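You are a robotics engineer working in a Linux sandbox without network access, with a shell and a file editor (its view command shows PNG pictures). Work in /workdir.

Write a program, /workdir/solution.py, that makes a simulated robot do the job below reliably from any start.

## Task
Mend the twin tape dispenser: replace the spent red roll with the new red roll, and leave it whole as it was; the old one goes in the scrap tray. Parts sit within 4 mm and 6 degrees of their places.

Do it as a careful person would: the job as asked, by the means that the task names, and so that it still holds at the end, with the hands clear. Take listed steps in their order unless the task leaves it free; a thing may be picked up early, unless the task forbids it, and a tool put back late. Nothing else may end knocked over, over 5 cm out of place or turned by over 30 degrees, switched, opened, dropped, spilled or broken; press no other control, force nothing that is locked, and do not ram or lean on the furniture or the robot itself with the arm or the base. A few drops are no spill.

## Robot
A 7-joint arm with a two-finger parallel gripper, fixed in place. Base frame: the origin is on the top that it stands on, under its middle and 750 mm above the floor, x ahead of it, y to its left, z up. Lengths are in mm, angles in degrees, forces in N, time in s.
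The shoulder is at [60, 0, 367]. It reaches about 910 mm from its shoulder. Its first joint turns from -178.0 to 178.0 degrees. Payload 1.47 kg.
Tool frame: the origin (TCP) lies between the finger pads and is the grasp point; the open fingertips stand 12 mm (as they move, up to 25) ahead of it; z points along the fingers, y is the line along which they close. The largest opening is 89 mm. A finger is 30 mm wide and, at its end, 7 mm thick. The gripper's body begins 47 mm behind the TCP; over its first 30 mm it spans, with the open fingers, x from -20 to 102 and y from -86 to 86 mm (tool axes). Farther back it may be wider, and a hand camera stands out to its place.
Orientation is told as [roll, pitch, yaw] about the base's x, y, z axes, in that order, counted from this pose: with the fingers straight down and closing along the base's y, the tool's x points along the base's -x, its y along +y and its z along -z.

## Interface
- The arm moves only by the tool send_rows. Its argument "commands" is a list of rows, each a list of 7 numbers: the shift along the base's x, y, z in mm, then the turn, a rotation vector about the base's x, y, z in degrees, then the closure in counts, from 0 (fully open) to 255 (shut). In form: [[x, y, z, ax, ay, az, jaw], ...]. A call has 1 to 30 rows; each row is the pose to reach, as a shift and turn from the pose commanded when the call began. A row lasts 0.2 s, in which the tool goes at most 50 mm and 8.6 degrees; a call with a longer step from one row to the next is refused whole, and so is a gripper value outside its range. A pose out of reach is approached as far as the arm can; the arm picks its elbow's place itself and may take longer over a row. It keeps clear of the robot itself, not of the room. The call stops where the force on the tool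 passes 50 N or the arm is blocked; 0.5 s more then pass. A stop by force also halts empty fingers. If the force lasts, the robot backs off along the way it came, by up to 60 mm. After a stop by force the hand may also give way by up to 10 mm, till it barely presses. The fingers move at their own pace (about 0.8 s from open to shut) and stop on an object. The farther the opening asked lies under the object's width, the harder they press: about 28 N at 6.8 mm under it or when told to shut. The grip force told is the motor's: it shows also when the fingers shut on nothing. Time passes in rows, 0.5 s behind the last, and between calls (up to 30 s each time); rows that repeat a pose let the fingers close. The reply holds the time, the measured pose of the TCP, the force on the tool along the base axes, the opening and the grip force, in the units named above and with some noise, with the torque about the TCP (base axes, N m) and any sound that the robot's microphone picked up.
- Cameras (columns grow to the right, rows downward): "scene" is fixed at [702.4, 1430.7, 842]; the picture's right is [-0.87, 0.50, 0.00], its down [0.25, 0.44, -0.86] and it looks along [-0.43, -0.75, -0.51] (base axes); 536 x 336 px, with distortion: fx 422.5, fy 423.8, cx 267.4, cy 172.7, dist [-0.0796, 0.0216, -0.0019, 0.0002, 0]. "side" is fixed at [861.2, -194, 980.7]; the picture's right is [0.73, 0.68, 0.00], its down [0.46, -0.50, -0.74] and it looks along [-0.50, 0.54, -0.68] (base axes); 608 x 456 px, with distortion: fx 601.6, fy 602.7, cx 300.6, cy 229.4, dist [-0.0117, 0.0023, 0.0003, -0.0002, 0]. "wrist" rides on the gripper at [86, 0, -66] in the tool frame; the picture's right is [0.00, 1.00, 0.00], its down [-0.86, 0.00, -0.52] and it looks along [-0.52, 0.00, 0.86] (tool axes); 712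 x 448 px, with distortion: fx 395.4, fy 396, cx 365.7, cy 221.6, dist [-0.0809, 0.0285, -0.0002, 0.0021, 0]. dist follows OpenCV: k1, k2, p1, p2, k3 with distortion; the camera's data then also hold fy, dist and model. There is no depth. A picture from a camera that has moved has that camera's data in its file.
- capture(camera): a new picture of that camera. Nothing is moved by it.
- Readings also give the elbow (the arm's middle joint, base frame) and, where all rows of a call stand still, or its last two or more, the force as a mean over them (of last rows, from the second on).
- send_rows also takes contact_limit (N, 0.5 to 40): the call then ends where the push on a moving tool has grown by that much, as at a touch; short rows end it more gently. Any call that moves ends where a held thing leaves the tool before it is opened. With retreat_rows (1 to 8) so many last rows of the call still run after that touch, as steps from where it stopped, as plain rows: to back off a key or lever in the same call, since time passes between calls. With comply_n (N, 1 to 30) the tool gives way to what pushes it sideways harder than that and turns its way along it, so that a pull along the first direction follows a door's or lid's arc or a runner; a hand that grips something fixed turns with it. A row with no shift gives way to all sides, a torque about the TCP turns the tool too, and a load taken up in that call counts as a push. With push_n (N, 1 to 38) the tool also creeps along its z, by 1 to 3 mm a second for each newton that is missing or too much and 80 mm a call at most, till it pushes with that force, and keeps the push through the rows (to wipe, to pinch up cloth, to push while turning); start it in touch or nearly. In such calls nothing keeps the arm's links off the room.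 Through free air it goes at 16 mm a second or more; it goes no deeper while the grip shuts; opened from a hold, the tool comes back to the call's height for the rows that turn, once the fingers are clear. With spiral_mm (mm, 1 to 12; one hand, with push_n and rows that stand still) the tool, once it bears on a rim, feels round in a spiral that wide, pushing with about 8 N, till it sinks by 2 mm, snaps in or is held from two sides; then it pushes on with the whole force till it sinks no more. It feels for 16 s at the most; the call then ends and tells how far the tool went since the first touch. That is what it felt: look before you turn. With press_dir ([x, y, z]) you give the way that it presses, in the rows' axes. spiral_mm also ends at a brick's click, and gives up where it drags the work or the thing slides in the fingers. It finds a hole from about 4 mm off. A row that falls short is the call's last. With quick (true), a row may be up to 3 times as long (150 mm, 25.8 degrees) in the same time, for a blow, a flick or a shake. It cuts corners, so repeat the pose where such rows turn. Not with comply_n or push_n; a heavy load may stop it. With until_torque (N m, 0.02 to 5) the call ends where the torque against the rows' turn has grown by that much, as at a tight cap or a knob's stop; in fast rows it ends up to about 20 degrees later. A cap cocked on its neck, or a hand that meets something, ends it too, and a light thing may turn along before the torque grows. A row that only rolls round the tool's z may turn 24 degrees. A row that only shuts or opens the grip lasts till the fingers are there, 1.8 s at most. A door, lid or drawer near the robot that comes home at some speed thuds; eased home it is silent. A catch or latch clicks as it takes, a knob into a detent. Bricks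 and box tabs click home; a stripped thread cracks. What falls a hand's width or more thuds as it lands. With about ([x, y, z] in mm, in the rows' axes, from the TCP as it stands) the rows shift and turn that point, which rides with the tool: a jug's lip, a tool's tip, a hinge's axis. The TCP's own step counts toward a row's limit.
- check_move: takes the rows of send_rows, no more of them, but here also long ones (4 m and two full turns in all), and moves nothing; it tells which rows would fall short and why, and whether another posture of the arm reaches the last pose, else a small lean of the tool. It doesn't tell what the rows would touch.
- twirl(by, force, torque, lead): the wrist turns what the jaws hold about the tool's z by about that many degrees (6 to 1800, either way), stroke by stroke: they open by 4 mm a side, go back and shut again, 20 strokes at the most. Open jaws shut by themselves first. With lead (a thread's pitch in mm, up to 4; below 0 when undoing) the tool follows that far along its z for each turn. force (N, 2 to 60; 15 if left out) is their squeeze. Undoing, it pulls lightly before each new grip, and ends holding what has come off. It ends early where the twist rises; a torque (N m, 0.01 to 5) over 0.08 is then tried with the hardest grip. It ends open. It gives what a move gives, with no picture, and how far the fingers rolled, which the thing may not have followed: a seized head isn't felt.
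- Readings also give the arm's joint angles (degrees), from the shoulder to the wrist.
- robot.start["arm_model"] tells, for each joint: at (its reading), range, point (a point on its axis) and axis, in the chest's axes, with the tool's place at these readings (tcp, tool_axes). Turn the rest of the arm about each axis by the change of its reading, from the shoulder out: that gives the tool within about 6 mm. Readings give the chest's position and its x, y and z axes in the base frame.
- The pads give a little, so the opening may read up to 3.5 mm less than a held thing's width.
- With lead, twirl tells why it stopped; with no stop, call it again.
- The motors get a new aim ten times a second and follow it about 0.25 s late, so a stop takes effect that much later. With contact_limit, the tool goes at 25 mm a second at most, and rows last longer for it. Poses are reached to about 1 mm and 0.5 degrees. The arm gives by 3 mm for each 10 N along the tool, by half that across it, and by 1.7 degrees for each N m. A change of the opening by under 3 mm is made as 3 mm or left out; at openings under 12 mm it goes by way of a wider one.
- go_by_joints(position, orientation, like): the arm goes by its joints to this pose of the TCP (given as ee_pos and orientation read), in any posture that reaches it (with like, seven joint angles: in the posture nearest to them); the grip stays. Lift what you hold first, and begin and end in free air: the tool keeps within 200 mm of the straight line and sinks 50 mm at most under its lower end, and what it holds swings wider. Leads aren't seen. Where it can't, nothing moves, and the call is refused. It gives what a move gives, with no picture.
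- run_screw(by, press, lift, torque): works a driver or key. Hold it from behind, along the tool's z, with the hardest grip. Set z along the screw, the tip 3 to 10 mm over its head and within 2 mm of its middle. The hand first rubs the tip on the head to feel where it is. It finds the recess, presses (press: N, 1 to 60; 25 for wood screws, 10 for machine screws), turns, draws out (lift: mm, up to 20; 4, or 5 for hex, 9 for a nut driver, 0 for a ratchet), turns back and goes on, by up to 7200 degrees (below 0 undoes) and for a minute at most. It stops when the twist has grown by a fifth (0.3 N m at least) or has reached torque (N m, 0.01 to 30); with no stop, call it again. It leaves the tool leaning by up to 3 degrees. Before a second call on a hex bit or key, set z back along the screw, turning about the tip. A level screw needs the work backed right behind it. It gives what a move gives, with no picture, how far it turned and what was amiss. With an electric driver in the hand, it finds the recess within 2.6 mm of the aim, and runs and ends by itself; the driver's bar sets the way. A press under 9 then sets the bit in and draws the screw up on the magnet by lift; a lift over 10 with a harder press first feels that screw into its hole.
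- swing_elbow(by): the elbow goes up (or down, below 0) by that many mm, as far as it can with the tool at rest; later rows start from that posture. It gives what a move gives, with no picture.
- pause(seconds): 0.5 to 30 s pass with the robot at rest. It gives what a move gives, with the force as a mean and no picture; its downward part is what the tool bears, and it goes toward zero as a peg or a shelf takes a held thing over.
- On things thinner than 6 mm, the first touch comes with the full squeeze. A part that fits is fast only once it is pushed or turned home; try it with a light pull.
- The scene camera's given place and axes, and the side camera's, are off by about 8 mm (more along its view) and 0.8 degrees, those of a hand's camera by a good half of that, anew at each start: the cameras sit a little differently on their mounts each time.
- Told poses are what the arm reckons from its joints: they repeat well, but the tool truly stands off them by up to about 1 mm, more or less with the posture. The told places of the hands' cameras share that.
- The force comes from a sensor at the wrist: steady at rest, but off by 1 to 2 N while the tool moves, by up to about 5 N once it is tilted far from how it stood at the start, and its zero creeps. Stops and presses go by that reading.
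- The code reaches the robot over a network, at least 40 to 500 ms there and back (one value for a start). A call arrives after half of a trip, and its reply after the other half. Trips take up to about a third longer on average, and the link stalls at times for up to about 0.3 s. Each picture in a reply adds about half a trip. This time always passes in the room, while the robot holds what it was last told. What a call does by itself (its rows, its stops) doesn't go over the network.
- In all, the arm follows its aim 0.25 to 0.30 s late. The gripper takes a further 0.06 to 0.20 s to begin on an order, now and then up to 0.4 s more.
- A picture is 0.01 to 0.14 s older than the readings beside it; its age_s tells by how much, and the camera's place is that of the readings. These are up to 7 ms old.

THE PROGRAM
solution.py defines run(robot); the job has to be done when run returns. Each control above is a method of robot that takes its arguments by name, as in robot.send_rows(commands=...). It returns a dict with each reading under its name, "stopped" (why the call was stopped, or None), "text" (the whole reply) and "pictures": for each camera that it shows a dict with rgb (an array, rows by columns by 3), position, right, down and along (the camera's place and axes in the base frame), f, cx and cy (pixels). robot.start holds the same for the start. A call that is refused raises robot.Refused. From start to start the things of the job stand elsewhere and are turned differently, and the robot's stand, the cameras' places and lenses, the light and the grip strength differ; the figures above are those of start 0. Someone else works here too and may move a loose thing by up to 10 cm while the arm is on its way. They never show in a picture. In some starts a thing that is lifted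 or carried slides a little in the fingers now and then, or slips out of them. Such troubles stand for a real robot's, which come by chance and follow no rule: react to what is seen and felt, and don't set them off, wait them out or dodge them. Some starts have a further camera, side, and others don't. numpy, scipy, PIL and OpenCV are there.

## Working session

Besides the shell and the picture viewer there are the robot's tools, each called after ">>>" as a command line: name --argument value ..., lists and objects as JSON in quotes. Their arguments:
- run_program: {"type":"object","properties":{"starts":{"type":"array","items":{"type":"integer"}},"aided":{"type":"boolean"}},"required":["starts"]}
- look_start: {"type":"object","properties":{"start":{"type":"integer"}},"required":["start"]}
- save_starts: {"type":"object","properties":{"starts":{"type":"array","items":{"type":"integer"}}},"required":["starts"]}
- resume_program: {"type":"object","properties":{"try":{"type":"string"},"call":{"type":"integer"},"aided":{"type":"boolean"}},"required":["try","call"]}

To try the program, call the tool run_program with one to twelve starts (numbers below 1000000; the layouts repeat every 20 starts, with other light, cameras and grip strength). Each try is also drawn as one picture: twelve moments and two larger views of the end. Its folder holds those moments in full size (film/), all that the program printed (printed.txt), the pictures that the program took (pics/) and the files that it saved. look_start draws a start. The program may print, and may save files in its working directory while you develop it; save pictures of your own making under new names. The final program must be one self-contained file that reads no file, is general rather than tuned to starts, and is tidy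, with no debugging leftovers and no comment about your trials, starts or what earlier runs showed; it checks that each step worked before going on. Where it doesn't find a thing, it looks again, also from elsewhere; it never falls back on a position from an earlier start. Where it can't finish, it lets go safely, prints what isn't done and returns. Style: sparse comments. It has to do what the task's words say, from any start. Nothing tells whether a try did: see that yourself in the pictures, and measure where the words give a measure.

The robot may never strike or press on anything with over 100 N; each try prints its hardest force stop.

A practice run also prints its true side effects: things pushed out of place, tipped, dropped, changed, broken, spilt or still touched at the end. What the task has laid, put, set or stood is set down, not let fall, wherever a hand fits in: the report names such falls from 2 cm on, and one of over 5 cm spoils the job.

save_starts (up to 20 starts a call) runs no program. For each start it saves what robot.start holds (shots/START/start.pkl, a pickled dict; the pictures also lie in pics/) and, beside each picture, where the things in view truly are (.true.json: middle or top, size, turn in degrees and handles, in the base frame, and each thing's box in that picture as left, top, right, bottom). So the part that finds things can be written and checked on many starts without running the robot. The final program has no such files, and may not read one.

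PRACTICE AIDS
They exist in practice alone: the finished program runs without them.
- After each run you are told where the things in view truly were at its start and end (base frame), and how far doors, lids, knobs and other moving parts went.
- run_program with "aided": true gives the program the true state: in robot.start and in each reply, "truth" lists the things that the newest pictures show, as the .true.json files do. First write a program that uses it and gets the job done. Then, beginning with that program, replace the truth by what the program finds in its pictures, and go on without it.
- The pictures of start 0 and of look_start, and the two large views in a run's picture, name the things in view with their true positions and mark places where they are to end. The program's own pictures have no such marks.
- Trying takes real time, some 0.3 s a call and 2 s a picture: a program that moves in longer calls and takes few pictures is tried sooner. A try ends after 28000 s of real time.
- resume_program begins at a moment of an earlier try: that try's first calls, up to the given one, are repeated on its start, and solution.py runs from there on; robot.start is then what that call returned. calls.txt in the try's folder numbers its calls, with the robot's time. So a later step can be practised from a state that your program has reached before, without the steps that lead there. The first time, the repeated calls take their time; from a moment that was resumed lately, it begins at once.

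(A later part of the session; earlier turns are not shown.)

```bash
cd /workdir; cat dev/src/d_arm.py dev/src/e_bench.py
```

```text
# ---------------------------------------------------------------- arm

class Kinematics:
    """The arm's model, used to choose postures that keep the elbow up and the joints off their ends."""

    def __init__(self, start):
        model = start["arm_model"]
        chest, origin = np.array(start["chest axes"]).T, np.array(start["chest position"])
        self.zero, self.range = np.array(model["at"]), np.array(model["range"])
        self.points = np.array(model["point"]) @ chest.T + origin
        self.axes = unit(np.array(model["axis"]) @ chest.T)
        self.tcp, self.tool = chest @ model["tcp"] + origin, chest @ np.array(model["tool_axes"]).T

    def forward(self, q):
        """The hand's place and axes, and the Jacobian."""
        R, t, axes, points = np.eye(3), np.zeros(3), [], []
        for axis, point, T in zip(self.axes, self.points, turn(self.axes * (q - self.zero)[:, None])):
            axes.append(R @ axis)
            points.append(R @ point + t)
            R, t = R @ T, t + R @ (point - T @ point)
        p, axes = R @ self.tcp + t, np.array(axes)
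        return p, R @ self.tool, np.vstack([np.radians(np.cross(axes, p - np.array(points)).T), 4 * axes.T])

    def inverse(self, p, R, q):
        """Joint angles near q that reach a pose with the third joint kept, or None."""
        q, free = np.array(q, float), [0, 1, 3, 4, 5, 6]
        for _ in range(80):
            p1, R1, J = self.forward(q)
            error = np.r_[p - p1, 4 * turn_vector(R @ R1.T)]
            if np.linalg.norm(error) < 0.05:
                return q
            J = J[:, free]
            step = J.T @ np.linalg.solve(J @ J.T + 0.01 * np.eye(6), error)
            q[free] += step * min(1, 8 / np.abs(step).max())
        return None

    def posture(self, p, R):
        heading = bearing(p - R[:, 2] * 247 - self.points[0])
        spin, middle = wrap(heading - bearing(R[:, 1]) - 90), self.range.mean(axis=1)
        best_cost, best = np.inf, None
        for third in (0, 10, -10, 20, -20, 30, -30, 45, -45):
            for wrist in (50, -30):
                if best_cost <= abs(third):
                    return best
                q = self.inverse(p, R, [heading, 20, third, 110, 0, wrist, spin])
                if q is None:
                    continue
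                q = wrap(q - middle) + middle
                room = np.minimum(q - self.range[:, 0], self.range[:, 1] - q)
                cost = abs(third) + 4 * max(0, 20 - room[6]) + 2 * max(0, abs(q[4]) - 95)
                if room.min() > 1 and cost < best_cost:
                    best_cost, best = cost, q
        return best

    def legs(self, q0, q1, depth=0):
        """Postures on the way to q1, close enough together for the hand to go nearly straight."""
        path = np.array([self.forward(q)[0] for q in np.linspace(q0, q1, 11)])
        off = path - np.linspace(path[0], path[-1], 11)
        straight = min(path[0, 2], path[-1, 2]) - path[:, 2].min() < 10 and off[:, 2].min() > -25
        if depth > 2 or straight and np.linalg.norm(off, axis=1).max() < 50 and np.abs(q1 - q0).max() < 140:
            return [q1]
        halfway = (q0 + q1) / 2
        q = self.inverse((path[0] + path[-1]) / 2, self.forward(halfway)[1], halfway)
        if q is None or (q < self.range[:, 0]).any() or (q > self.range[:, 1]).any():
            q = halfway
        return self.legs(q0, q, depth + 1) + self.legs(q, q1, depth + 1)


class Arm:
    """Moves and feels. p and R are the pose commanded; pos and rot are the pose read."""

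    def __init__(self, robot):
        self.robot, self.kinematics = robot, Kinematics(robot.start)
        self.jaw, self.holding, self.heard = 0, None, ""
        self.read(robot.start)
        self.p, self.R = self.pos, self.rot

    def read(self, reply):
        self.pos, self.force = np.array(reply["ee_pos"], float), np.array(reply["ft_force"], float)
        self.rot = Rotation.from_euler("xyz", reply["orientation"], degrees=True).as_matrix() @ FINGERS_DOWN
        self.width, self.joints = reply["grip_width"], np.array(reply["joint angles"], float)
        self.heard += "".join(line for line in reply["text"].splitlines() if line.startswith("heard"))
        if self.holding and self.width < self.holding - 5:
            self.holding = None
            self.halt("the part slipped out of the fingers")
        return reply

    def halt(self, why):
        self.p, self.R = self.pos, self.rot
        raise Trouble(why)

    def row(self, p, R):
        return [*map(float, p - self.p), *map(float, turn_vector(R @ self.R.T)), self.jaw]

    def move(self, p, R=None, step=40, limit=None):
        """Go straight to a pose. With a limit, stop at a touch of that force and tell if one came."""
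        R = self.R if R is None else R
        start, R0, rotation = self.p, self.R, turn_vector(R @ self.R.T)
        count = int(max(np.linalg.norm(p - start) / step, np.linalg.norm(rotation) / 7.5)) + 1
        poses = [(start + (p - start) * k, turn(rotation * k) @ R0) for k in np.linspace(0, 1, count + 1)[1:]]
        guard = {"contact_limit": limit} if limit else {}
        for i in range(0, count, 30):
            part = poses[i:i + 30]
            reply = self.read(self.robot.send_rows(commands=[self.row(*pose) for pose in part], **guard))
            if limit and "changed by as much" in (reply["stopped"] or ""):
                way = unit(p - start)
                self.p = self.p + way * ((self.pos - self.p) @ way)
                return True
            if reply["stopped"] or "out of reach" in reply["text"]:
                self.halt(reply["stopped"] or "a pose is out of reach")
            self.p, self.R = part[-1]
        return False

    def shift(self, by, **how):
        return self.move(self.p + by, **how)

    def feel(self, p, step=2):
        """Creep to a place; true if something was touched on the way."""
        return self.shift(p - self.pos, step=step, limit=3.5)

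    def reaches(self, p, R):
        text = self.robot.check_move(commands=[self.row(self.p, R), self.row(p, R)])["text"]
        return "every row is in reach" in text or "another posture of the arm reaches" in text

    def swing(self, q, p, R):
        orientation = Rotation.from_matrix(R @ FINGERS_DOWN).as_euler("xyz", degrees=True)
        reply = self.read(self.robot.go_by_joints(position=p.tolist(), orientation=orientation.tolist(), like=q.tolist()))
        if reply["stopped"]:
            self.halt(reply["stopped"])
        self.p, self.R = p, R

    def open(self, width):
        self.holding = None
        self.jaw = int(np.clip(round(255 * (1 - width / FULL_OPENING)), 0, 255))
        self.read(self.robot.send_rows(commands=[self.row(self.p, self.R)]))

    def shut_on(self, width):
        self.open(0)
        if abs(self.width - width) < 2.5:
            self.holding = self.width
        return bool(self.holding)

    def press(self, until, depth):
        """Push down in small steps, giving way sideways, till a sound is heard or depth is used up."""
        start = self.pos[2]
        for _ in range(18):
            if until in self.heard or self.force[2] > 40 or start - self.pos[2] > depth:
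                break
            try:
                self.shift(np.r_[np.clip(self.force[:2] * 0.12, -0.8, 0.8), -1.6], step=0.41)
            except Trouble:
                if until not in self.heard:
                    raise
        if until not in self.heard:
            self.read(self.robot.pause(seconds=2))
        self.move(np.r_[self.p[:2], max(self.p[2], self.pos[2])])
        return until in self.heard

    def pull_free(self):
        """Pull the held part out of its catch; true if it came."""
        home, idle = self.p, self.force[2]
        for steps, step in ((6, 1.7), (1, 14)):
            for _ in range(steps):
                self.shift(UP * step)
                if "pop" in self.heard:
                    return True
            if self.force[2] > idle - 4:
                return True
            self.move(home, step=2)
        return False


# ---------------------------------------------------------------- finding, taking and putting

Grip = namedtuple("Grip", "cost p R opening width then")

AXES = np.array([pointing(az, rise) for rise in range(-90, 91, 22) for az in
                 np.linspace(0, 360, 1 + int(16 * np.cos(np.radians(rise))), endpoint=False)])
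SPINS = turn(np.outer(np.arange(0, 180, 15), UP))
FACES = (SPINS[:6, None] @ Rotation.create_group("O").as_matrix()).reshape(-1, 3, 3)
MOUNT_VIEWS = [((0, -96, 160), 90, 0), ((0, -70, 145), 60, 25), ((0, -40, 155), 0, 0),
               ((0, -10, 160), -90, -20), ((0, 0, 160), -90, 0)]
OVERVIEWS = [((-90, 20, 290), -90), ((-40, 50, 280), 0), ((130, 10, 290), -90),
             ((290, 0, 290), -90), ((60, -10, 260), 60), ((-60, 130, 280), -30)]


class Bench:
    """What is known of the things on the bench, and the skills to find and move them."""

    def __init__(self, robot):
        self.robot, self.arm = robot, Arm(robot)
        self.white, self.mount = None, np.zeros(6)
        self.dispenser, self.tray = Thing("dispenser", DISPENSER), Thing("tray", TRAY)
        self.hood, self.clip = Thing("hood", HOOD), Thing("clip", CLIP)
        self.spent, self.new = Thing("spent roll", SPENT_ROLL + SPOOL), Thing("new roll", NEW_ROLL)
        self.spool = Thing("spool", SPOOL)
        green_roll, green_clip = Thing("green roll", GREEN_ROLL), Thing("green clip", CLIP)
        self.seats = {self.hood: (HANDLE_SEAT, np.eye(3)), self.clip: (CLIP_SEAT, np.eye(3)),
                      self.spent: (AXLE_SEAT, pointing(180, 0)), green_roll: ((31, 20, 54), pointing(180, 0)),
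                      green_clip: ((31, 20, 74), np.eye(3))}
        self.things = [self.dispenser, self.tray, self.new, self.spool, *self.seats]
        self.room = [Thing("stand", ROBOT_STAND, np.zeros(3))]
        self.frame = None
        self.held = self.in_hand = self.source = None
        self.failed_grips = []

    def aim(self, az, lean=0.0):
        return self.dispenser.R @ aim(az, lean)

    def others(self, *things):
        if self.held:
            self.held.p, self.held.R = self.arm.pos + self.arm.rot @ self.in_hand.p, self.arm.rot @ self.in_hand.R
        return [t for t in self.things if t.p is not None and t not in things]

    def look(self):
        picture = self.robot.capture(camera="wrist")["pictures"]["wrist"]
        if self.white is None and self.frame:
            self.white = white_of(picture["rgb"])
        fingers = Thing("fingers", finger_shape(self.arm.width), self.arm.pos, self.arm.rot)
        return View(picture, self.white, self.mount, fingers)

    def clearance(self, points, p, R, but=None):
        points = p + points @ R.T
        return min(t.gap(points) for t in self.others(self.held, but) + self.room)

    def travel(self, p, R):
        """Go to a pose, over everything that is in the way."""
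        arm, kinematics = self.arm, self.arm.kinematics
        points = hand_cloud(arm.width)
        if self.held:
            points = np.vstack([points, self.in_hand.p + cloud(self.held.shape) @ self.in_hand.R.T])
        for level in min(arm.p[2], p[2]) + np.arange(0, 300, 20):
            start, end = (np.r_[q[:2], max(q[2], level)] for q in (arm.p, p))
            if min(self.clearance(points, start, arm.R), self.clearance(points, end, R)) < 12:
                continue
            q0, q1 = kinematics.inverse(start, arm.R, arm.joints), kinematics.posture(end, R)
            if q0 is None or q1 is None:
                continue
            legs = [q0] + kinematics.legs(q0, q1)
            way = [q for a, b in zip(legs, legs[1:]) for q in np.linspace(a, b, 9)[1:]]
            if all(self.clearance(points, *kinematics.forward(q)[:2]) >= 12 for q in way):
                break
        else:
            raise Trouble("there is no free way for the hand")
        if start[2] > arm.p[2]:
            arm.move(start, step=25)
        for q in legs[1:-1]:
            arm.swing(q, *kinematics.forward(q)[:2])
        arm.swing(q1, end, R)
        if end[2] > p[2] and arm.move(p, step=5, limit=5):
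            raise Trouble("the hand met something on its way down")

    def view_from(self, place, az, lean=0):
        self.travel(self.dispenser.at(*place), self.aim(az, lean))
        return self.look()

    def set_dispenser(self, p, R):
        self.dispenser.p, self.dispenser.R = np.r_[p[:2], 0], turn(UP * bearing(R[:, 0]))
        for thing, (place, axes) in self.seats.items():
            thing.p, thing.R = self.dispenser.at(*place), self.dispenser.R @ axes

    def guess_dispenser(self):
        """Find the dispenser roughly with the fixed cameras, or else by a sweep of the hand's."""
        views = [View(self.robot.capture(camera=name)["pictures"][name]) for name in self.robot.start["pictures"]]
        for heading in (60, 20, -20, -60, 100, None):
            merit, p, yaw = survey(views)
            if merit > 0.08:
                self.set_dispenser(p, turn(UP * yaw))
                self.frame = self.dispenser.moved(self.dispenser.p)
                return
            if heading is not None:
                self.travel(turn(UP * heading) @ [430, 0, 420], aim(heading + 60))
                views.append(self.look())
        raise Trouble("the dispenser is not to be seen")

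    def find_dispenser(self):
        shape = DISPENSER_SHUT if self.hood in self.seats else DISPENSER
        offsets = np.insert(np.mgrid[-96:97:16, -96:97:16].reshape(2, -1).T, 2, 0, axis=1)
        for place in ((20, -10, 300), (-50, 40, 330), (70, -60, 330)):
            views, others = [self.view_from(place, -90)], [self.held] if self.held else []
            guess = search(Thing("", shape), views, others, self.dispenser.p + offsets,
                           turn(np.outer(range(-24, 25, 8), UP)) @ self.dispenser.R, [8, 8, 0, 0, 0, 5])
            found, share = fit(self.dispenser.moved(guess.p, guess.R), views, others, [10, 10, 0.1, 0.1, 0.1, 8], 16)
            if share > 0.6:
                return self.set_dispenser(found.p, found.R)
        raise Trouble("the dispenser's marks are not to be seen")

    def calibrate(self):
        """Measure how the camera sits on the hand, from the dispenser's marks seen from all round."""
        views = [self.view_from(*pose) for pose in MOUNT_VIEWS]
        found, share = fit(self.dispenser, views, [], [6, 6, 0.3, 0.1, 0.1, 2], 30, calibrate=True)
        if share < 0.7:
            self.mount[:] = 0
            raise Trouble("the views of the dispenser disagree")
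        self.set_dispenser(found.p, found.R)
        self.frame = self.dispenser.moved(self.dispenser.p)
        self.room[1:] = [Thing("ground", GROUND, self.frame.p, self.frame.R),
                         Thing("leaflet", LEAFLET_ROOM, self.frame.at(0, 140, 0), self.frame.R @ turn(X * -24))]

    def check_dispenser(self, view):
        """Follow the dispenser's small slides; false if it is not where it was."""
        found, share = fit(self.dispenser, [view], self.others(self.dispenser, self.hood), [1.5, 1.5, 0.05, 0.02, 0.02, 1], 10)
        if share > 0.5:
            self.set_dispenser(found.p, found.R)
        return share > 0.5

    def measure_dispenser(self):
        if not self.check_dispenser(self.view_from((0, 0, 170), -90)):
            self.find_dispenser()
            if not self.check_dispenser(self.view_from((0, 0, 170), -90)):
                raise Trouble("the dispenser does not stay put")

    def measure_tray(self):
        guess = self.tray if self.tray.p is not None else self.tray.moved(self.dispenser.at(*TRAY_PLACE), self.dispenser.R)
        offsets = np.insert(np.mgrid[-96:97:24, -96:97:24].reshape(2, -1).T, 2, 0, axis=1)
        for height, az in ((210, -90), (300, -60)):
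            self.travel(guess.at(0, 10, height), self.aim(az))
            views, others = [self.look()], self.others(self.tray)
            rough = search(guess, views, others, guess.p + offsets, SPINS[:1] @ guess.R, [10, 10, 0, 0, 0, 10])
            for start in (guess, rough):
                found, share = fit(start, views, others, [5, 5, 0.1, 0.1, 0.1, 5], 16)
                if share > 0.45 and likeness(found, views, others) > 0.85:
                    self.tray.p, self.tray.R = found.p, found.R
                    return
        raise Trouble("the tray is not to be seen")

    def spot(self, thing, views):
        """Look for a thing in some views, first where it was; true if it was found."""
        others = self.others(thing)
        turns = SPINS if thing is self.hood else FACES if thing is self.clip else AXES

        def guesses():
            if thing.p is not None:
                yield thing
                yield search(thing, views, others, thing.p[None], np.tile(thing.R, (10, 1, 1)), [6, 6, 3, 14, 14, 14])
            for view in views:
                origin = view.camera()[0]
                for ray in patches(thing, view, others):
                    places = origin + np.outer((np.arange(10, 115, 13) - origin[2]) / ray[2], ray)
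                    if (np.abs((places[2] - self.frame.at(50, 60, 0)) @ self.frame.R) < [400, 200, 99]).all():
                        found = search(thing, views, others, places, turns, [4, 4, 5, 10, 10, 10])
                        yield found
                        if thing.shape[-1] is SPOOL[-1]:
                            yield found.moved(found.p, found.R @ turn(X * 180))

        best_merit, best = 0.55, None
        for count, guess in enumerate(guesses()):
            found, share = fit(guess, views, others, [4, 4, 3, 6, 6, 6], 10)
            merit = share * likeness(found, views, others)
            if merit > best_merit and -6 < found.bottom < 95:
                best_merit, best = merit, found
            if best_merit > (0.75, 0.68, 1)[min(count, 2)]:
                break
        if best is None:
            return False
        if thing is self.hood and best.R[:, 0] @ thing.R[:, 0] < 0:
            best.R = best.R @ turn(UP * 180)
        level = LEVELS[np.abs(LEVELS - best.bottom).argmin()]
        if abs(level - best.bottom) < 2.5:
            best = fit(best.moved(best.p + UP * (level - best.bottom)), views, others, [2, 2, 0.05, 1, 1, 2])[0]
        thing.p, thing.R = best.p, best.R
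        return True

    def views_of(self, p, az):
        """Two pictures of a place from above, taken side by side."""
        points, outward = hand_cloud(self.arm.width), bearing(p - self.arm.kinematics.points[0])
        for heading, back in ((bearing(self.dispenser.R[:, 0]) + az, 15), (outward, 30), (outward, 90), (outward, 140)):
            R = aim(heading)
            places = [np.r_[p[:2], max(p[2] + 115, 150)] + R @ [back, side, 0] for side in (-35, 35)]
            if all(self.clearance(points, q, R) > 15 and self.arm.kinematics.posture(q, R) is not None for q in places):
                return [self.travel(q, R) or self.look() for q in places]
        raise Trouble("there is no room to look")

    def find(self, thing, az=0):
        """Measure a loose thing from close by, after a search of the bench if it is not there."""
        overviews = iter(OVERVIEWS)
        for _ in range(5):
            was = thing.p
            if was is not None and self.spot(thing, self.views_of(was, az)):
                if np.linalg.norm((thing.p - was)[:2]) < 45:
                    return
                continue
            if not any(self.spot(thing, [self.view_from(*pose)]) for pose in overviews):
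                break
            az = -90 - az
        raise Trouble(f"the {thing.name} is not to be seen")

    def choose(self, thing, grips):
        """The cheapest grip that has room, is in reach and has not failed."""
        rated, clouds = [], {}
        for grip in grips:
            if grip.opening not in clouds:
                clouds[grip.opening] = hand_cloud(grip.opening)
            points = clouds[grip.opening]
            tips = points[:, 2] > -5
            body = self.clearance(points[~tips], grip.p, grip.R, thing)
            room = min(body - 4, self.clearance(points[tips], grip.p, grip.R, thing))
            repeats = sum(np.linalg.norm(turn_vector(grip.R @ R.T)) < 25 for R in self.failed_grips)
            rated.append((grip.cost + 20 * max(0, 1.5 - room) + max(0, 25 - body) + 40 * repeats, room, grip))
        for _, room, grip in sorted(rated, key=lambda r: r[0])[:25]:
            if room > -3 and self.arm.kinematics.posture(grip.p, grip.R) is not None:
                if self.arm.reaches(grip.p - UP * 5, grip.R):
                    return grip
        raise Trouble(f"there is no room to take the {thing.name}")

    def take(self, thing, grips):
        """Grasp a thing at its known pose by the best of grips(thing), after a last look from close by."""
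        arm = self.arm
        grip = self.choose(thing, grips(thing))
        self.failed_grips.append(grip.R)
        back = UP * 18 - grip.R[:, 2] * 20
        arm.open(grip.opening)
        self.travel(grip.p + back, grip.R)
        view, was = self.look(), thing.p
        if thing in self.seats:
            if not self.check_dispenser(view):
                raise Trouble("the dispenser has moved")
        else:
            others = self.others(thing)
            found, share = fit(thing, [view], others, [3, 3, 0.3, 1.5, 1.5, 3], 14)
            if share * likeness(found, [view], others) < 0.4 or np.linalg.norm(found.p - was) > 5:
                self.failed_grips.pop()
                raise Trouble(f"the {thing.name} has moved")
            thing.p, thing.R = found.p, found.R
        p = grip.p + thing.p - was
        arm.shift(thing.p - was - (back - UP * back[2]) * 0.3)
        if arm.feel(p, step=3):
            if np.linalg.norm(arm.pos - p) > 3.5:
                raise Trouble(f"the fingers met something before the {thing.name}")
            arm.shift(UP * 0.7)
        arm.heard, pos, rot = "", arm.pos, arm.rot
        if not arm.shut_on(grip.width):
            arm.open(grip.opening)
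            raise Trouble(f"the fingers missed the {thing.name}")
        offset = (thing.p - pos) @ rot
        offset[1] = ((was - grip.p) @ grip.R)[1]
        self.held, self.in_hand = thing, thing.moved(offset, rot.T @ thing.R)
        self.source = thing.p, grip.R
        self.failed_grips.clear()
        return grip

    def check_hold(self, view, play=(3, 0.1, 5, 0.5, 2, 0.5)):
        """Measure how far the held thing has slid in the fingers."""
        others, rot = self.others(self.held), self.arm.rot
        best_merit = 0.1
        for sag in (0, 6, 12):
            found, share = fit(self.held.moved(self.held.p - UP * sag), [view], others, play, 20, rot)
            merit = share * likeness(found, [view], others) * (1 - sag / 100)
            if merit > best_merit:
                best_merit, self.in_hand = merit, found.moved((found.p - self.arm.pos) @ rot, rot.T @ found.R)
            if best_merit > 0.7:
                break

    def hand_for(self, centre, R):
        return centre - R @ self.in_hand.p

    def rest_at(self, place, R):
        """Where the held thing's middle is when it rests on a place, with the hand's axes at R."""
        return place - UP * self.in_hand.moved(np.zeros(3), R @ self.in_hand.R).bottom

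    def release(self, spare=10):
        arm = self.arm
        self.others()
        self.held = None
        arm.open(arm.width + spare)
        arm.shift(UP * 12 - arm.R[:, 2] * 28, step=12)

    def lower_onto(self, place, R, play=(3, 0.1, 5, 0.5, 2, 0.5)):
        """Set the held thing on a place, still holding it; false if something else is there."""
        self.travel(self.hand_for(self.rest_at(place, R), R) + UP * 35, R)
        self.check_hold(self.look(), play)
        p = self.hand_for(self.rest_at(place, R), R)
        self.arm.move(np.r_[p[:2], self.arm.p[2]])
        return self.arm.feel(p - UP * 12) and self.arm.pos[2] - p[2] < 8

    def insert(self, centre, slack, pattern):
        """Lower the held thing into its seat, feeling round for it where it stops too high."""
        arm, R = self.arm, self.arm.R
        p, pattern = self.hand_for(centre, R), iter(pattern)
        offset = np.zeros(3)
        for _ in range(14):
            arm.shift(np.r_[(p + offset - arm.pos)[:2], 0])
            idle, arm.heard = arm.force, ""
            arm.feel(p + offset - UP * 3)
            if arm.pos[2] - p[2] < slack:
                return
            push = (arm.force - idle) * [1, 1, 0]
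            arm.shift(UP * 5)
            if np.linalg.norm(push) > 1.5:
                offset = offset + unit(push) * 1.1
            elif (step := next(pattern, None)) is not None:
                offset = self.dispenser.R @ [*step, 0]
            else:
                break
        raise Trouble(f"the {self.held.name} does not go in")

    def press_on(self, top, az, opening):
        """Press a part home with the fingertips, at a point on its top."""
        arm, p = self.arm, top + UP * fingertip(opening)
        arm.open(opening)
        self.travel(p + UP * 22, self.aim(az))
        arm.heard = ""
        snapped = arm.feel(p - UP * 10) and arm.press("snap", 9)
        arm.shift(UP * 30)
        return snapped or "snap" in arm.heard

    def recover(self):
        """Put back whatever is held and bring the hand clear."""
        arm = self.arm
        if self.held and not arm.holding:
            self.others()
            self.held.p, self.held = np.r_[self.held.p[:2], 25], None
            arm.read(self.robot.pause(seconds=2))
        if self.held:
            p, R = self.source
            arm.shift(UP * 30, step=8)
            self.travel(self.hand_for(p, R) + UP * 35, R)
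            arm.feel(self.hand_for(p, R) - UP * 25)
            self.release()
        elif arm.p[2] < 150:
            arm.shift(UP * 20 - arm.R[:, 2] * 20, step=12)
```

```bash
cd /workdir; cat dev/src/f_job.py dev/debug.py
```

```text
# ---------------------------------------------------------------- the job

def fixed_grip(thing, place, R, opening, width, cost=0):
    return Grip(cost, thing.at(*place), thing.R @ R, opening, width, None)


def grips_across(thing, centre, width, opening, depth, rises, leans, skew=8):
    """Grips over a round thing's diameter, after which its axis can be tipped to one of the rises.

    A rise is the axis's angle from the camera's side up. Each grip's `then` holds the rise that it
    serves and the lean of the hand that gives it, which lies within leans.
    """
    axis = thing.axis
    for az in bearing(axis) + np.arange(0, 360, 15):
        flat = aim(az)
        askew = abs(np.degrees(np.arcsin(axis @ flat[:, 1])))
        rise = np.degrees(np.arctan2(axis[2], axis @ flat[:, 0]))
        for wanted in rises if askew < skew else ():
            change = wrap(wanted - rise)
            for lean in {0, 15, -15, 30, -38, 57, -round(change)}:
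                if -38 <= lean <= 57 and leans[0] <= lean + change <= leans[1]:
                    R = aim(az, lean)
                    aside = np.clip(0.7 * (lean if abs(lean) > abs(lean + change) else lean + change), -10, 10)
                    p = centre - R[:, 2] * (fingertip(width) - depth) + R[:, 0] * aside
                    cost = 1.5 * askew + 0.3 * abs(lean) + 0.5 * abs(lean + change)
                    yield Grip(cost, p, R, opening, width, (wanted, lean + change))


def preferring(grips, heading, weight=0.1):
    return [g._replace(cost=g.cost + weight * abs(wrap(bearing(g.R[:, 1]) + 90 - heading))) for g in grips]


def cross_pattern(*steps):
    return [(side * x, side * y) for x, y in steps for side in (1, -1)]


SLIDES_DOWN = (0.05, 0.05, 6, 0.1, 0.1, 0.1)
CLIP_GRIP = (19.6, 0, 30.4)
HALF_TURN = turn(UP * 180)


class Job(Bench):
    @property
    def yaw(self):
        return bearing(self.dispenser.R[:, 0])

    def survey_bench(self):
        self.arm.open(FULL_OPENING)
        if self.arm.p[2] < 320:
            self.arm.move(np.r_[self.arm.p[:2], 320])
        self.guess_dispenser()
        self.find_dispenser()
        self.calibrate()
        self.measure_tray()
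        self.find(self.new)

    def unseat(self, thing, grips):
        """Take a part off the dispenser, or from where it fell."""
        if thing not in self.seats:
            self.find(thing)
            return self.take(thing, grips)
        self.measure_dispenser()
        grip = self.take(thing, grips)
        if not self.arm.pull_free():
            self.release()
            raise Trouble(f"the {thing.name} does not come off")
        del self.seats[thing]
        return grip

    @staticmethod
    def hood_grips(hood):
        if hood.axis[2] < 0.8:
            raise Trouble("the hood lies on its side")
        return [fixed_grip(hood, (0, 0, 18.2), aim(-90), 30, 10)]

    def clip_grips(self, clip):
        """Grips by the bar's sides, from which the clip can be both seated and stood on its end."""
        return [fixed_grip(clip.moved(clip.p, clip.R @ flip), CLIP_GRIP, aim(0, -30), 34, 18, cost)
                for flip, cost in ((np.eye(3), 0), (HALF_TURN, 10))]

    def park(self, spots, R, play):
        for x, y in spots:
            if self.lower_onto(self.frame.at(x, y, 0), R, play):
                return self.release(16)
        raise Trouble(f"there is no free place for the {self.held.name}")

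    def park_hood(self):
        self.unseat(self.hood, self.hood_grips)
        self.arm.shift(UP * 60, step=12)
        self.park(HOOD_SPOTS, self.aim(0), SLIDES_DOWN)

    def park_clip(self):
        if self.clip not in self.seats:
            self.find(self.clip)
            return self.stand_clip()
        self.unseat(self.clip, self.clip_grips)
        self.arm.shift(UP * 30, step=12)
        self.park(CLIP_SPOTS, self.aim(0, 60), (4, 0.1, 4, 0.1, 1, 0.1))

    def stand_clip(self):
        """Bring a clip that has fallen to stand on its end in its place."""
        def grips(clip):
            for flip in (np.eye(3), HALF_TURN):
                end = clip.moved(clip.p, clip.R @ flip)
                if end.R[2, 0] > 0.85:
                    yield fixed_grip(end, CLIP_GRIP, aim(0, -30), 34, 18)._replace(then=(0, 60))
                elif abs(end.R[2, 0]) < 0.5:
                    R = aim(bearing(end.R[:, 0]), elevation(end.R[:, 0]) - 30)
                    if abs(end.R[2, 1]) > 0.8:
                        centre, width, az = end.at(20, 0, 0.6), 33, 90 * np.sign(R[:, 1] @ -end.axis)
                    else:
                        centre, width, az = end.at(19, 0, 6 * np.sign(end.R[2, 2])), 18, 90 - 90 * np.sign(end.R[2, 2])
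                    p = centre - R[:, 2] * (fingertip(width) - 3) - R[:, 0] * 7
                    yield Grip(0 if az != -90 else 50, p, R, width + 14, width, (az, 60))

        grip = self.take(self.clip, grips)
        self.arm.shift(UP * 30, step=12)
        self.park(CLIP_SPOTS, self.aim(*grip.then), (4, 0.1, 4, 0.1, 1, 0.1))

    def stands_in_tray(self, roll):
        """Whether a roll stands on its rim in the tray's front half, with the flange to the front."""
        x, y, _ = (roll.p - self.tray.p) @ self.tray.R
        return abs(x) < 14 and -36 < y < -8 and roll.axis @ self.tray.R[:, 1] < -0.9 and abs(roll.axis[2]) < 0.14

    def stand_in_tray(self, roll):
        width = 2 * roll.shape[0].hi[0]

        def grips(roll):
            if roll in self.seats:
                return [Grip(0, roll.p + UP * (fingertip(width) - 4), self.aim(0), 45, width, (180, 0))]
            return preferring(grips_across(roll, roll.p, width, width + 10, 5.5, (0, 180), (-35, 35)), self.yaw + 55)

        rise, lean = self.take(roll, grips).then
        self.seats.pop(roll, None)
        self.arm.shift(UP * 25, step=8)
        if not self.lower_onto(self.tray.at(0, -23, TRAY_FLOOR), self.tray.R @ aim(90 if rise else -90, lean)):
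            raise Trouble("there is something in the way in the tray")
        self.release()

    def bring_to_stand(self, roll, az):
        for _ in range(3):
            if roll in self.seats:
                self.measure_dispenser()
            else:
                self.find(roll, az)
                if self.stands_in_tray(roll):
                    return
            self.stand_in_tray(roll)
        raise Trouble(f"the {roll.name} does not stay on its rim")

    def free_spool(self):
        """Hold the spent roll flange up and push its axle against the tray's floor."""
        arm, roll = self.arm, self.spent
        if roll.shape is SPENT_ROLL:
            return

        def grips(roll):
            R = aim(bearing(roll.axis), -38)
            return [Grip(0, roll.p - R[:, 2] * (fingertip(37) - 4.5) + R[:, 0] * 5.5, R, 48, 36.8, None)]

        self.bring_to_stand(roll, -90)
        self.take(roll, grips)
        arm.shift(UP * 30, step=12)
        if not self.lower_onto(self.tray.at(0, 38, TRAY_FLOOR), self.tray.R @ aim(65, 52)):
            self.others()
            if roll.p[2] > TRAY_FLOOR + 20:
                raise Trouble("there is something in the way in the tray")
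        self.others()
        if roll.p[2] > TRAY_FLOOR + 20:
            arm.heard = ""
            arm.press("pop", 4)
            arm.feel(arm.pos - UP * 16, step=1.5)
            self.others()
        if roll.p[2] > TRAY_FLOOR + 15:
            raise Trouble("the spent roll does not come off the spool")
        self.release(8)
        roll.shape, roll.p, roll.R = SPENT_ROLL, np.r_[roll.p[:2], TRAY_FLOOR + 9.5], np.eye(3)
        self.spool.p, self.spool.R = roll.p + UP * 14.5, np.eye(3)

    def flat_grips(self, roll):
        width = 2 * roll.shape[0].hi[0]
        return preferring(grips_across(roll, roll.p, width, width + 18, 5.5, (90, -90), (-15, 55), 24), self.yaw)

    def lies_over_well(self):
        x, y, z = (self.new.p - self.dispenser.at(*OVER_WELL)) @ self.dispenser.R
        return abs(x - 1) < 4.5 and abs(y) < 7 and abs(z) < 3 and abs(self.new.axis[2]) > 0.99

    def lay_new_roll(self):
        """Lay the new roll across the empty well, so that the axle can pass through it."""
        for _ in range(4):
            self.find(self.new)
            if self.lies_over_well():
                return
            _, lean = self.take(self.new, self.flat_grips).then
            self.arm.shift(UP * 20, step=12)
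            if not self.lower_onto(self.dispenser.at(*OVER_WELL) - UP * 9.5, self.aim(0, lean)):
                raise Trouble("there is something in the way on the dispenser")
            self.release(12)
            self.new.p, self.new.R = self.dispenser.at(*OVER_WELL), np.eye(3)
        raise Trouble("the new roll does not lie flat over the well")

    def fit_spool(self):
        """Drop the spool into the new roll and press it home."""
        arm, roll, spool = self.arm, self.new, self.spool
        if roll.shape is not NEW_ROLL:
            return

        def grips(spool):
            return preferring(grips_across(spool, spool.at(0, 0, 12.2), 30, 42, 2, (90,), (-10, 55), 6), self.yaw)

        if np.linalg.norm(spool.p - roll.p) > 12:
            self.lay_new_roll()
            self.find(spool)
            _, lean = self.take(spool, grips).then
            arm.shift(self.held.axis * 12 * (self.held.axis[2] > 0.7) + UP * 12, step=6)
            R = self.aim(0, lean)
            self.travel(self.hand_for(roll.p + UP * 55, R), R)
            view = self.look()
            self.check_hold(view, SLIDES_DOWN if abs(lean) < 10 else (3, 0.1, 3, 0.1, 1, 0.1))
            found, share = fit(roll, [view], self.others(roll), [2, 2, 0.1, 0.3, 0.3, 0.3], 12)
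            if share < 0.5:
                raise Trouble("the new roll has moved")
            roll.p = found.p
            self.insert(roll.p, 11, cross_pattern((2.5, 0), (0, 2.5)))
            self.release(12)
            spool.p, spool.R = roll.p + UP * 3, np.eye(3)
        self.find(roll)
        if not self.press_on(roll.p + UP * 18, 0, 9):
            self.find(spool)
            raise Trouble("the spool does not click into the new roll")
        roll.shape, roll.R, spool.p = NEW_ROLL + SPOOL, np.eye(3), None

    def seat_roll(self):
        """Stand the new roll on its rim, take it by its faces and lower its axle into the slots."""
        roll = self.new

        def grips(roll):
            return [Grip(0, roll.p + UP * 42.3, aim(bearing(roll.axis) + 90), 33, 18.8, None)]

        self.bring_to_stand(roll, 0)
        self.take(roll, grips)
        self.arm.shift(UP * 30, step=12)
        self.hover_over(AXLE_SEAT, self.aim(-90), 50, (0.7, 0.1, 6, 0.3, 0.1, 0.3))
        self.insert(self.dispenser.at(*AXLE_SEAT), 4, cross_pattern((0, 1.5), (0, 3), (2, 0), (0, 4.5)))
        self.release()
        roll.p, roll.R = self.dispenser.at(*AXLE_SEAT), pointing(self.yaw + 180, 0)
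        self.measure_dispenser()
        if not self.spot(roll, [self.look()]) or np.linalg.norm(roll.p - self.dispenser.at(*AXLE_SEAT)) > 4:
            raise Trouble("the new roll does not sit in its slots")
        self.seats[roll] = AXLE_SEAT, pointing(180, 0)

    def hover_over(self, seat, R, height, play):
        """Bring the held thing over its seat, and measure both it and the dispenser there."""
        for _ in range(2):
            self.travel(self.hand_for(self.dispenser.at(*seat), R) + UP * height, R)
            view = self.look()
            self.check_hold(view, play)
            if self.check_dispenser(view):
                return
            self.find_dispenser()
        raise Trouble("the dispenser does not stay put")

    def click_in(self, seat, slack, pattern, top, az):
        """Insert the held part and press it till it snaps, if need be with the fingertips after."""
        thing = self.held
        self.insert(self.dispenser.at(*seat), slack, pattern)
        snapped = self.arm.press("snap", slack + 1.5)
        self.release(16)
        if not snapped and not self.press_on(self.dispenser.at(*seat) + UP * top, az, 0):
            raise Trouble(f"the {thing.name} does not click in")
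        self.seats[thing] = seat, np.eye(3)

    def refit_clip(self):
        clip = self.clip
        self.find(clip, -60)
        if abs(clip.R[2, 0]) < 0.85 and clip.axis[2] < 0.85:
            self.stand_clip()
            self.find(clip, -60)
        self.take(clip, self.clip_grips)
        self.arm.shift(UP * 30, step=12)
        self.hover_over(CLIP_SEAT, self.aim(0, -30), 48, (2, 0.1, 2, 0.1, 0.5, 0.1))
        self.click_in(CLIP_SEAT, 4, cross_pattern((1.5, 0), (3, 0), (0, 2), (4.5, 0)), 17, -90)

    def scrap_spent_roll(self):
        """See that the spent roll lies in the tray, and put it there if it does not."""
        roll = self.spent
        self.measure_tray()
        for _ in range(3):
            self.find(roll)
            x, y, _ = (roll.p - self.tray.p) @ self.tray.R
            if abs(x) < 40 and abs(y) < 60 and roll.bottom < TRAY_FLOOR + 4:
                return
            _, lean = self.take(roll, self.flat_grips).then
            self.arm.shift(UP * 20, step=12)
            if not self.lower_onto(self.tray.at(0, 35, TRAY_FLOOR), self.tray.R @ aim(90, lean)):
                raise Trouble("there is something in the way in the tray")
            self.release()
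        raise Trouble("the spent roll does not stay in the tray")

    def refit_hood(self):
        self.measure_dispenser()
        self.find(self.hood)
        self.take(self.hood, self.hood_grips)
        self.hover_over(HANDLE_SEAT, self.aim(-90), 66, SLIDES_DOWN)
        pattern = cross_pattern((0, 1.4), (1.4, 0), (0, 2.8), (1.4, 1.4), (1.4, -1.4), (2.8, 0))
        self.click_in(HANDLE_SEAT, 3.4, pattern, 8, -90)

    def step_back(self):
        self.travel(self.dispenser.at(0, 0, 260), self.aim(-90))


def attempt(job, step):
    """Do a step, recovering and trying anew after trouble; gives the last trouble, or None."""
    problem = None
    for _ in range(6):
        try:
            if problem:
                job.recover()
            step()
            return None
        except (Trouble, job.robot.Refused) as trouble:
            print(f"{step.__name__}: {trouble}")
            problem = trouble
    return problem


def run(robot):
    job = Job(robot)
    steps = [("find the things", job.survey_bench),
             ("take off the hood", job.park_hood),
             ("take off the clip", job.park_clip),
             ("take the spent roll off its spool", job.free_spool),
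             ("click the new roll onto the spool", job.fit_spool),
             ("seat the new roll", job.seat_roll),
             ("put the clip back", job.refit_clip),
             ("leave the spent roll in the tray", job.scrap_spent_roll),
             ("put the hood back", job.refit_hood),
             ("bring the hand clear", job.step_back)]
    for done, (_, step) in enumerate(steps):
        problem = attempt(job, step)
        if problem:
            attempt(job, job.recover)
            print(f"Stopped, since {problem}. Not done: {'; '.join(name for name, _ in steps[done:])}.")
            return
    print("The new red roll is in, clip and hood are back on, and the spent roll is in the tray.")


# ==== dev wrapper
import pickle as _pk, time as _time, zlib as _zl, traceback as _tb
_OUT = open('out.txt', 'w') if not globals().get('REPLAY') else None
def log(*a):
    if _OUT: print(*a, file=_OUT, flush=True)
    elif globals().get('VERBOSE'): print(*a)
np.set_printoptions(precision=1, suppress=True, linewidth=200)
class _Rec:
    def __init__(s, robot):
        s.r = robot; s.start = robot.start; s.Refused = robot.Refused; s.n = 0; s.t = 0; s.truth = {}
        s.f = open('rec.pkl', 'wb') if _OUT else None; s.keep('start', {}, robot.start)
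    def keep(s, name, kw, r):
        if s.f:
            d = dict(r); d['pictures'] = {c: {**{k: v for k, v in p.items() if k != 'rgb'}, 'crc': _zl.crc32(np.ascontiguousarray(p['rgb']).tobytes())} for c, p in (r.get('pictures') or {}).items()} if name in ('start', 'capture') else {}
            _pk.dump((name, kw, d), s.f); s.f.flush()
        s.t = r.get('time_s', s.t)
        if name in ('start', 'capture'):
            T = {}
            for t in r.get('truth') or []:
                if 'centre' in t: T.setdefault(t['name'], []).append(t)
            s.truth = T
        ex = [l[:130] for l in r['text'].split('\n') if l.startswith(('heard', 'out of', 'stopped')) and 'changed by as much' not in l]
        if ex: log('      ', s.n, s.t, ex, r.get('ft_force'))
    def __getattr__(s, name):
        def call(**kw):
            s.n += 1
            try: r = getattr(s.r, name)(**kw)
            except s.Refused as e:
                if s.f: _pk.dump((name, kw, str(e)), s.f)
                raise
            s.keep(name, kw, r); return r
        return call
_NAMES = {'dispenser': ('twin tape dispenser', 37), 'hood': ('dust hood', -27.3), 'clip': ('spool clip', 0), 'spent roll': ('spent red roll', 0), 'new roll': ('red roll', 0), 'spool': ('ribbed spool', 0), 'tray': ('scrap tray', 24)}
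def _err(job, t):
    if t is None or t.p is None: return ''
    n, dz = _NAMES[t.name]; c = t.at(0, 0, dz); T = job.robot.truth.get(n)
    s = '%s at %s rise %.0f' % (t.name, (t.p - job.dispenser.p) @ job.dispenser.R, elevation(t.axis))
    if T:
        k = min(T, key=lambda k: np.linalg.norm(c - k['centre'])); s += ' err %s tilt %s' % ((c - k['centre']) @ job.dispenser.R, k['tilt'])
    return s
def _wrap(cls, name, after):
    f = getattr(cls, name)
    def g(s, *a, **k):
        r = f(s, *a, **k); m = after(s, r, *a)
        if m: log('  ', s.robot.n, s.robot.t, name, m)
        return r
    g.__name__ = name; setattr(cls, name, g)
_wrap(Bench, 'spot', lambda s, r, t, v: '%s %s %s' % (r, _err(s, t), _Q[-4:]))
_wrap(Bench, 'check_dispenser', lambda s, r, v: '%s %s %s' % (r, _err(s, s.dispenser)[-35:], _Q[-1:]))
_wrap(Bench, 'calibrate', lambda s, r: '%s %s %s' % (s.mount, _err(s, s.dispenser), _Q[-1:]))
_wrap(Bench, 'measure_tray', lambda s, r: '%s %s' % (_err(s, s.tray), _Q[-1:]))
_wrap(Bench, 'check_hold', lambda s, r, *a: (s.others(), '%s %s %s' % (s.in_hand.p, _err(s, s.held), _Q[-3:]))[1])
_wrap(Bench, 'choose', lambda s, r, t, g: 'az %.0f lean %.0f then %s' % (wrap(bearing(r.R[:, 1]) + 90 - s.yaw), elevation(r.R[:, 0]), np.array(r.then) if r.then else None))
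_wrap(Bench, 'take', lambda s, r, t, g: '%s %s w %s %s' % (s.in_hand.p, _err(s, t), s.arm.width, _Q[-1:]))
_wrap(Arm, 'feel', lambda s, r, p, *a: '%s short %s f %s' % (r, s.pos - p, s.force) if r else '')
_wrap(Arm, 'press', lambda s, r, *a: '%s %s' % (r, s.pos))
_Q = []; _fit = fit
def fit(*a, **k):
    r = _fit(*a, **k); _Q.append(round(float(r[1]), 2)); return r
_attempt = attempt
def attempt(job, step):
    global JOB; JOB = job
    log(step.__name__.upper(), job.robot.n, job.robot.t)
    def logged():
        try: step()
        except (Trouble, job.robot.Refused) as e:
            log('!! TROUBLE', job.robot.n, job.robot.t, e, [f.name for f in _tb.extract_tb(e.__traceback__) if f.name not in ('g', 'logged')]); raise
    logged.__name__ = step.__name__
    return _attempt(job, logged)
_run = run
def run(robot):
    t0 = _time.process_time(); _run(_Rec(robot)); log('cpu', _time.process_time() - t0)
```

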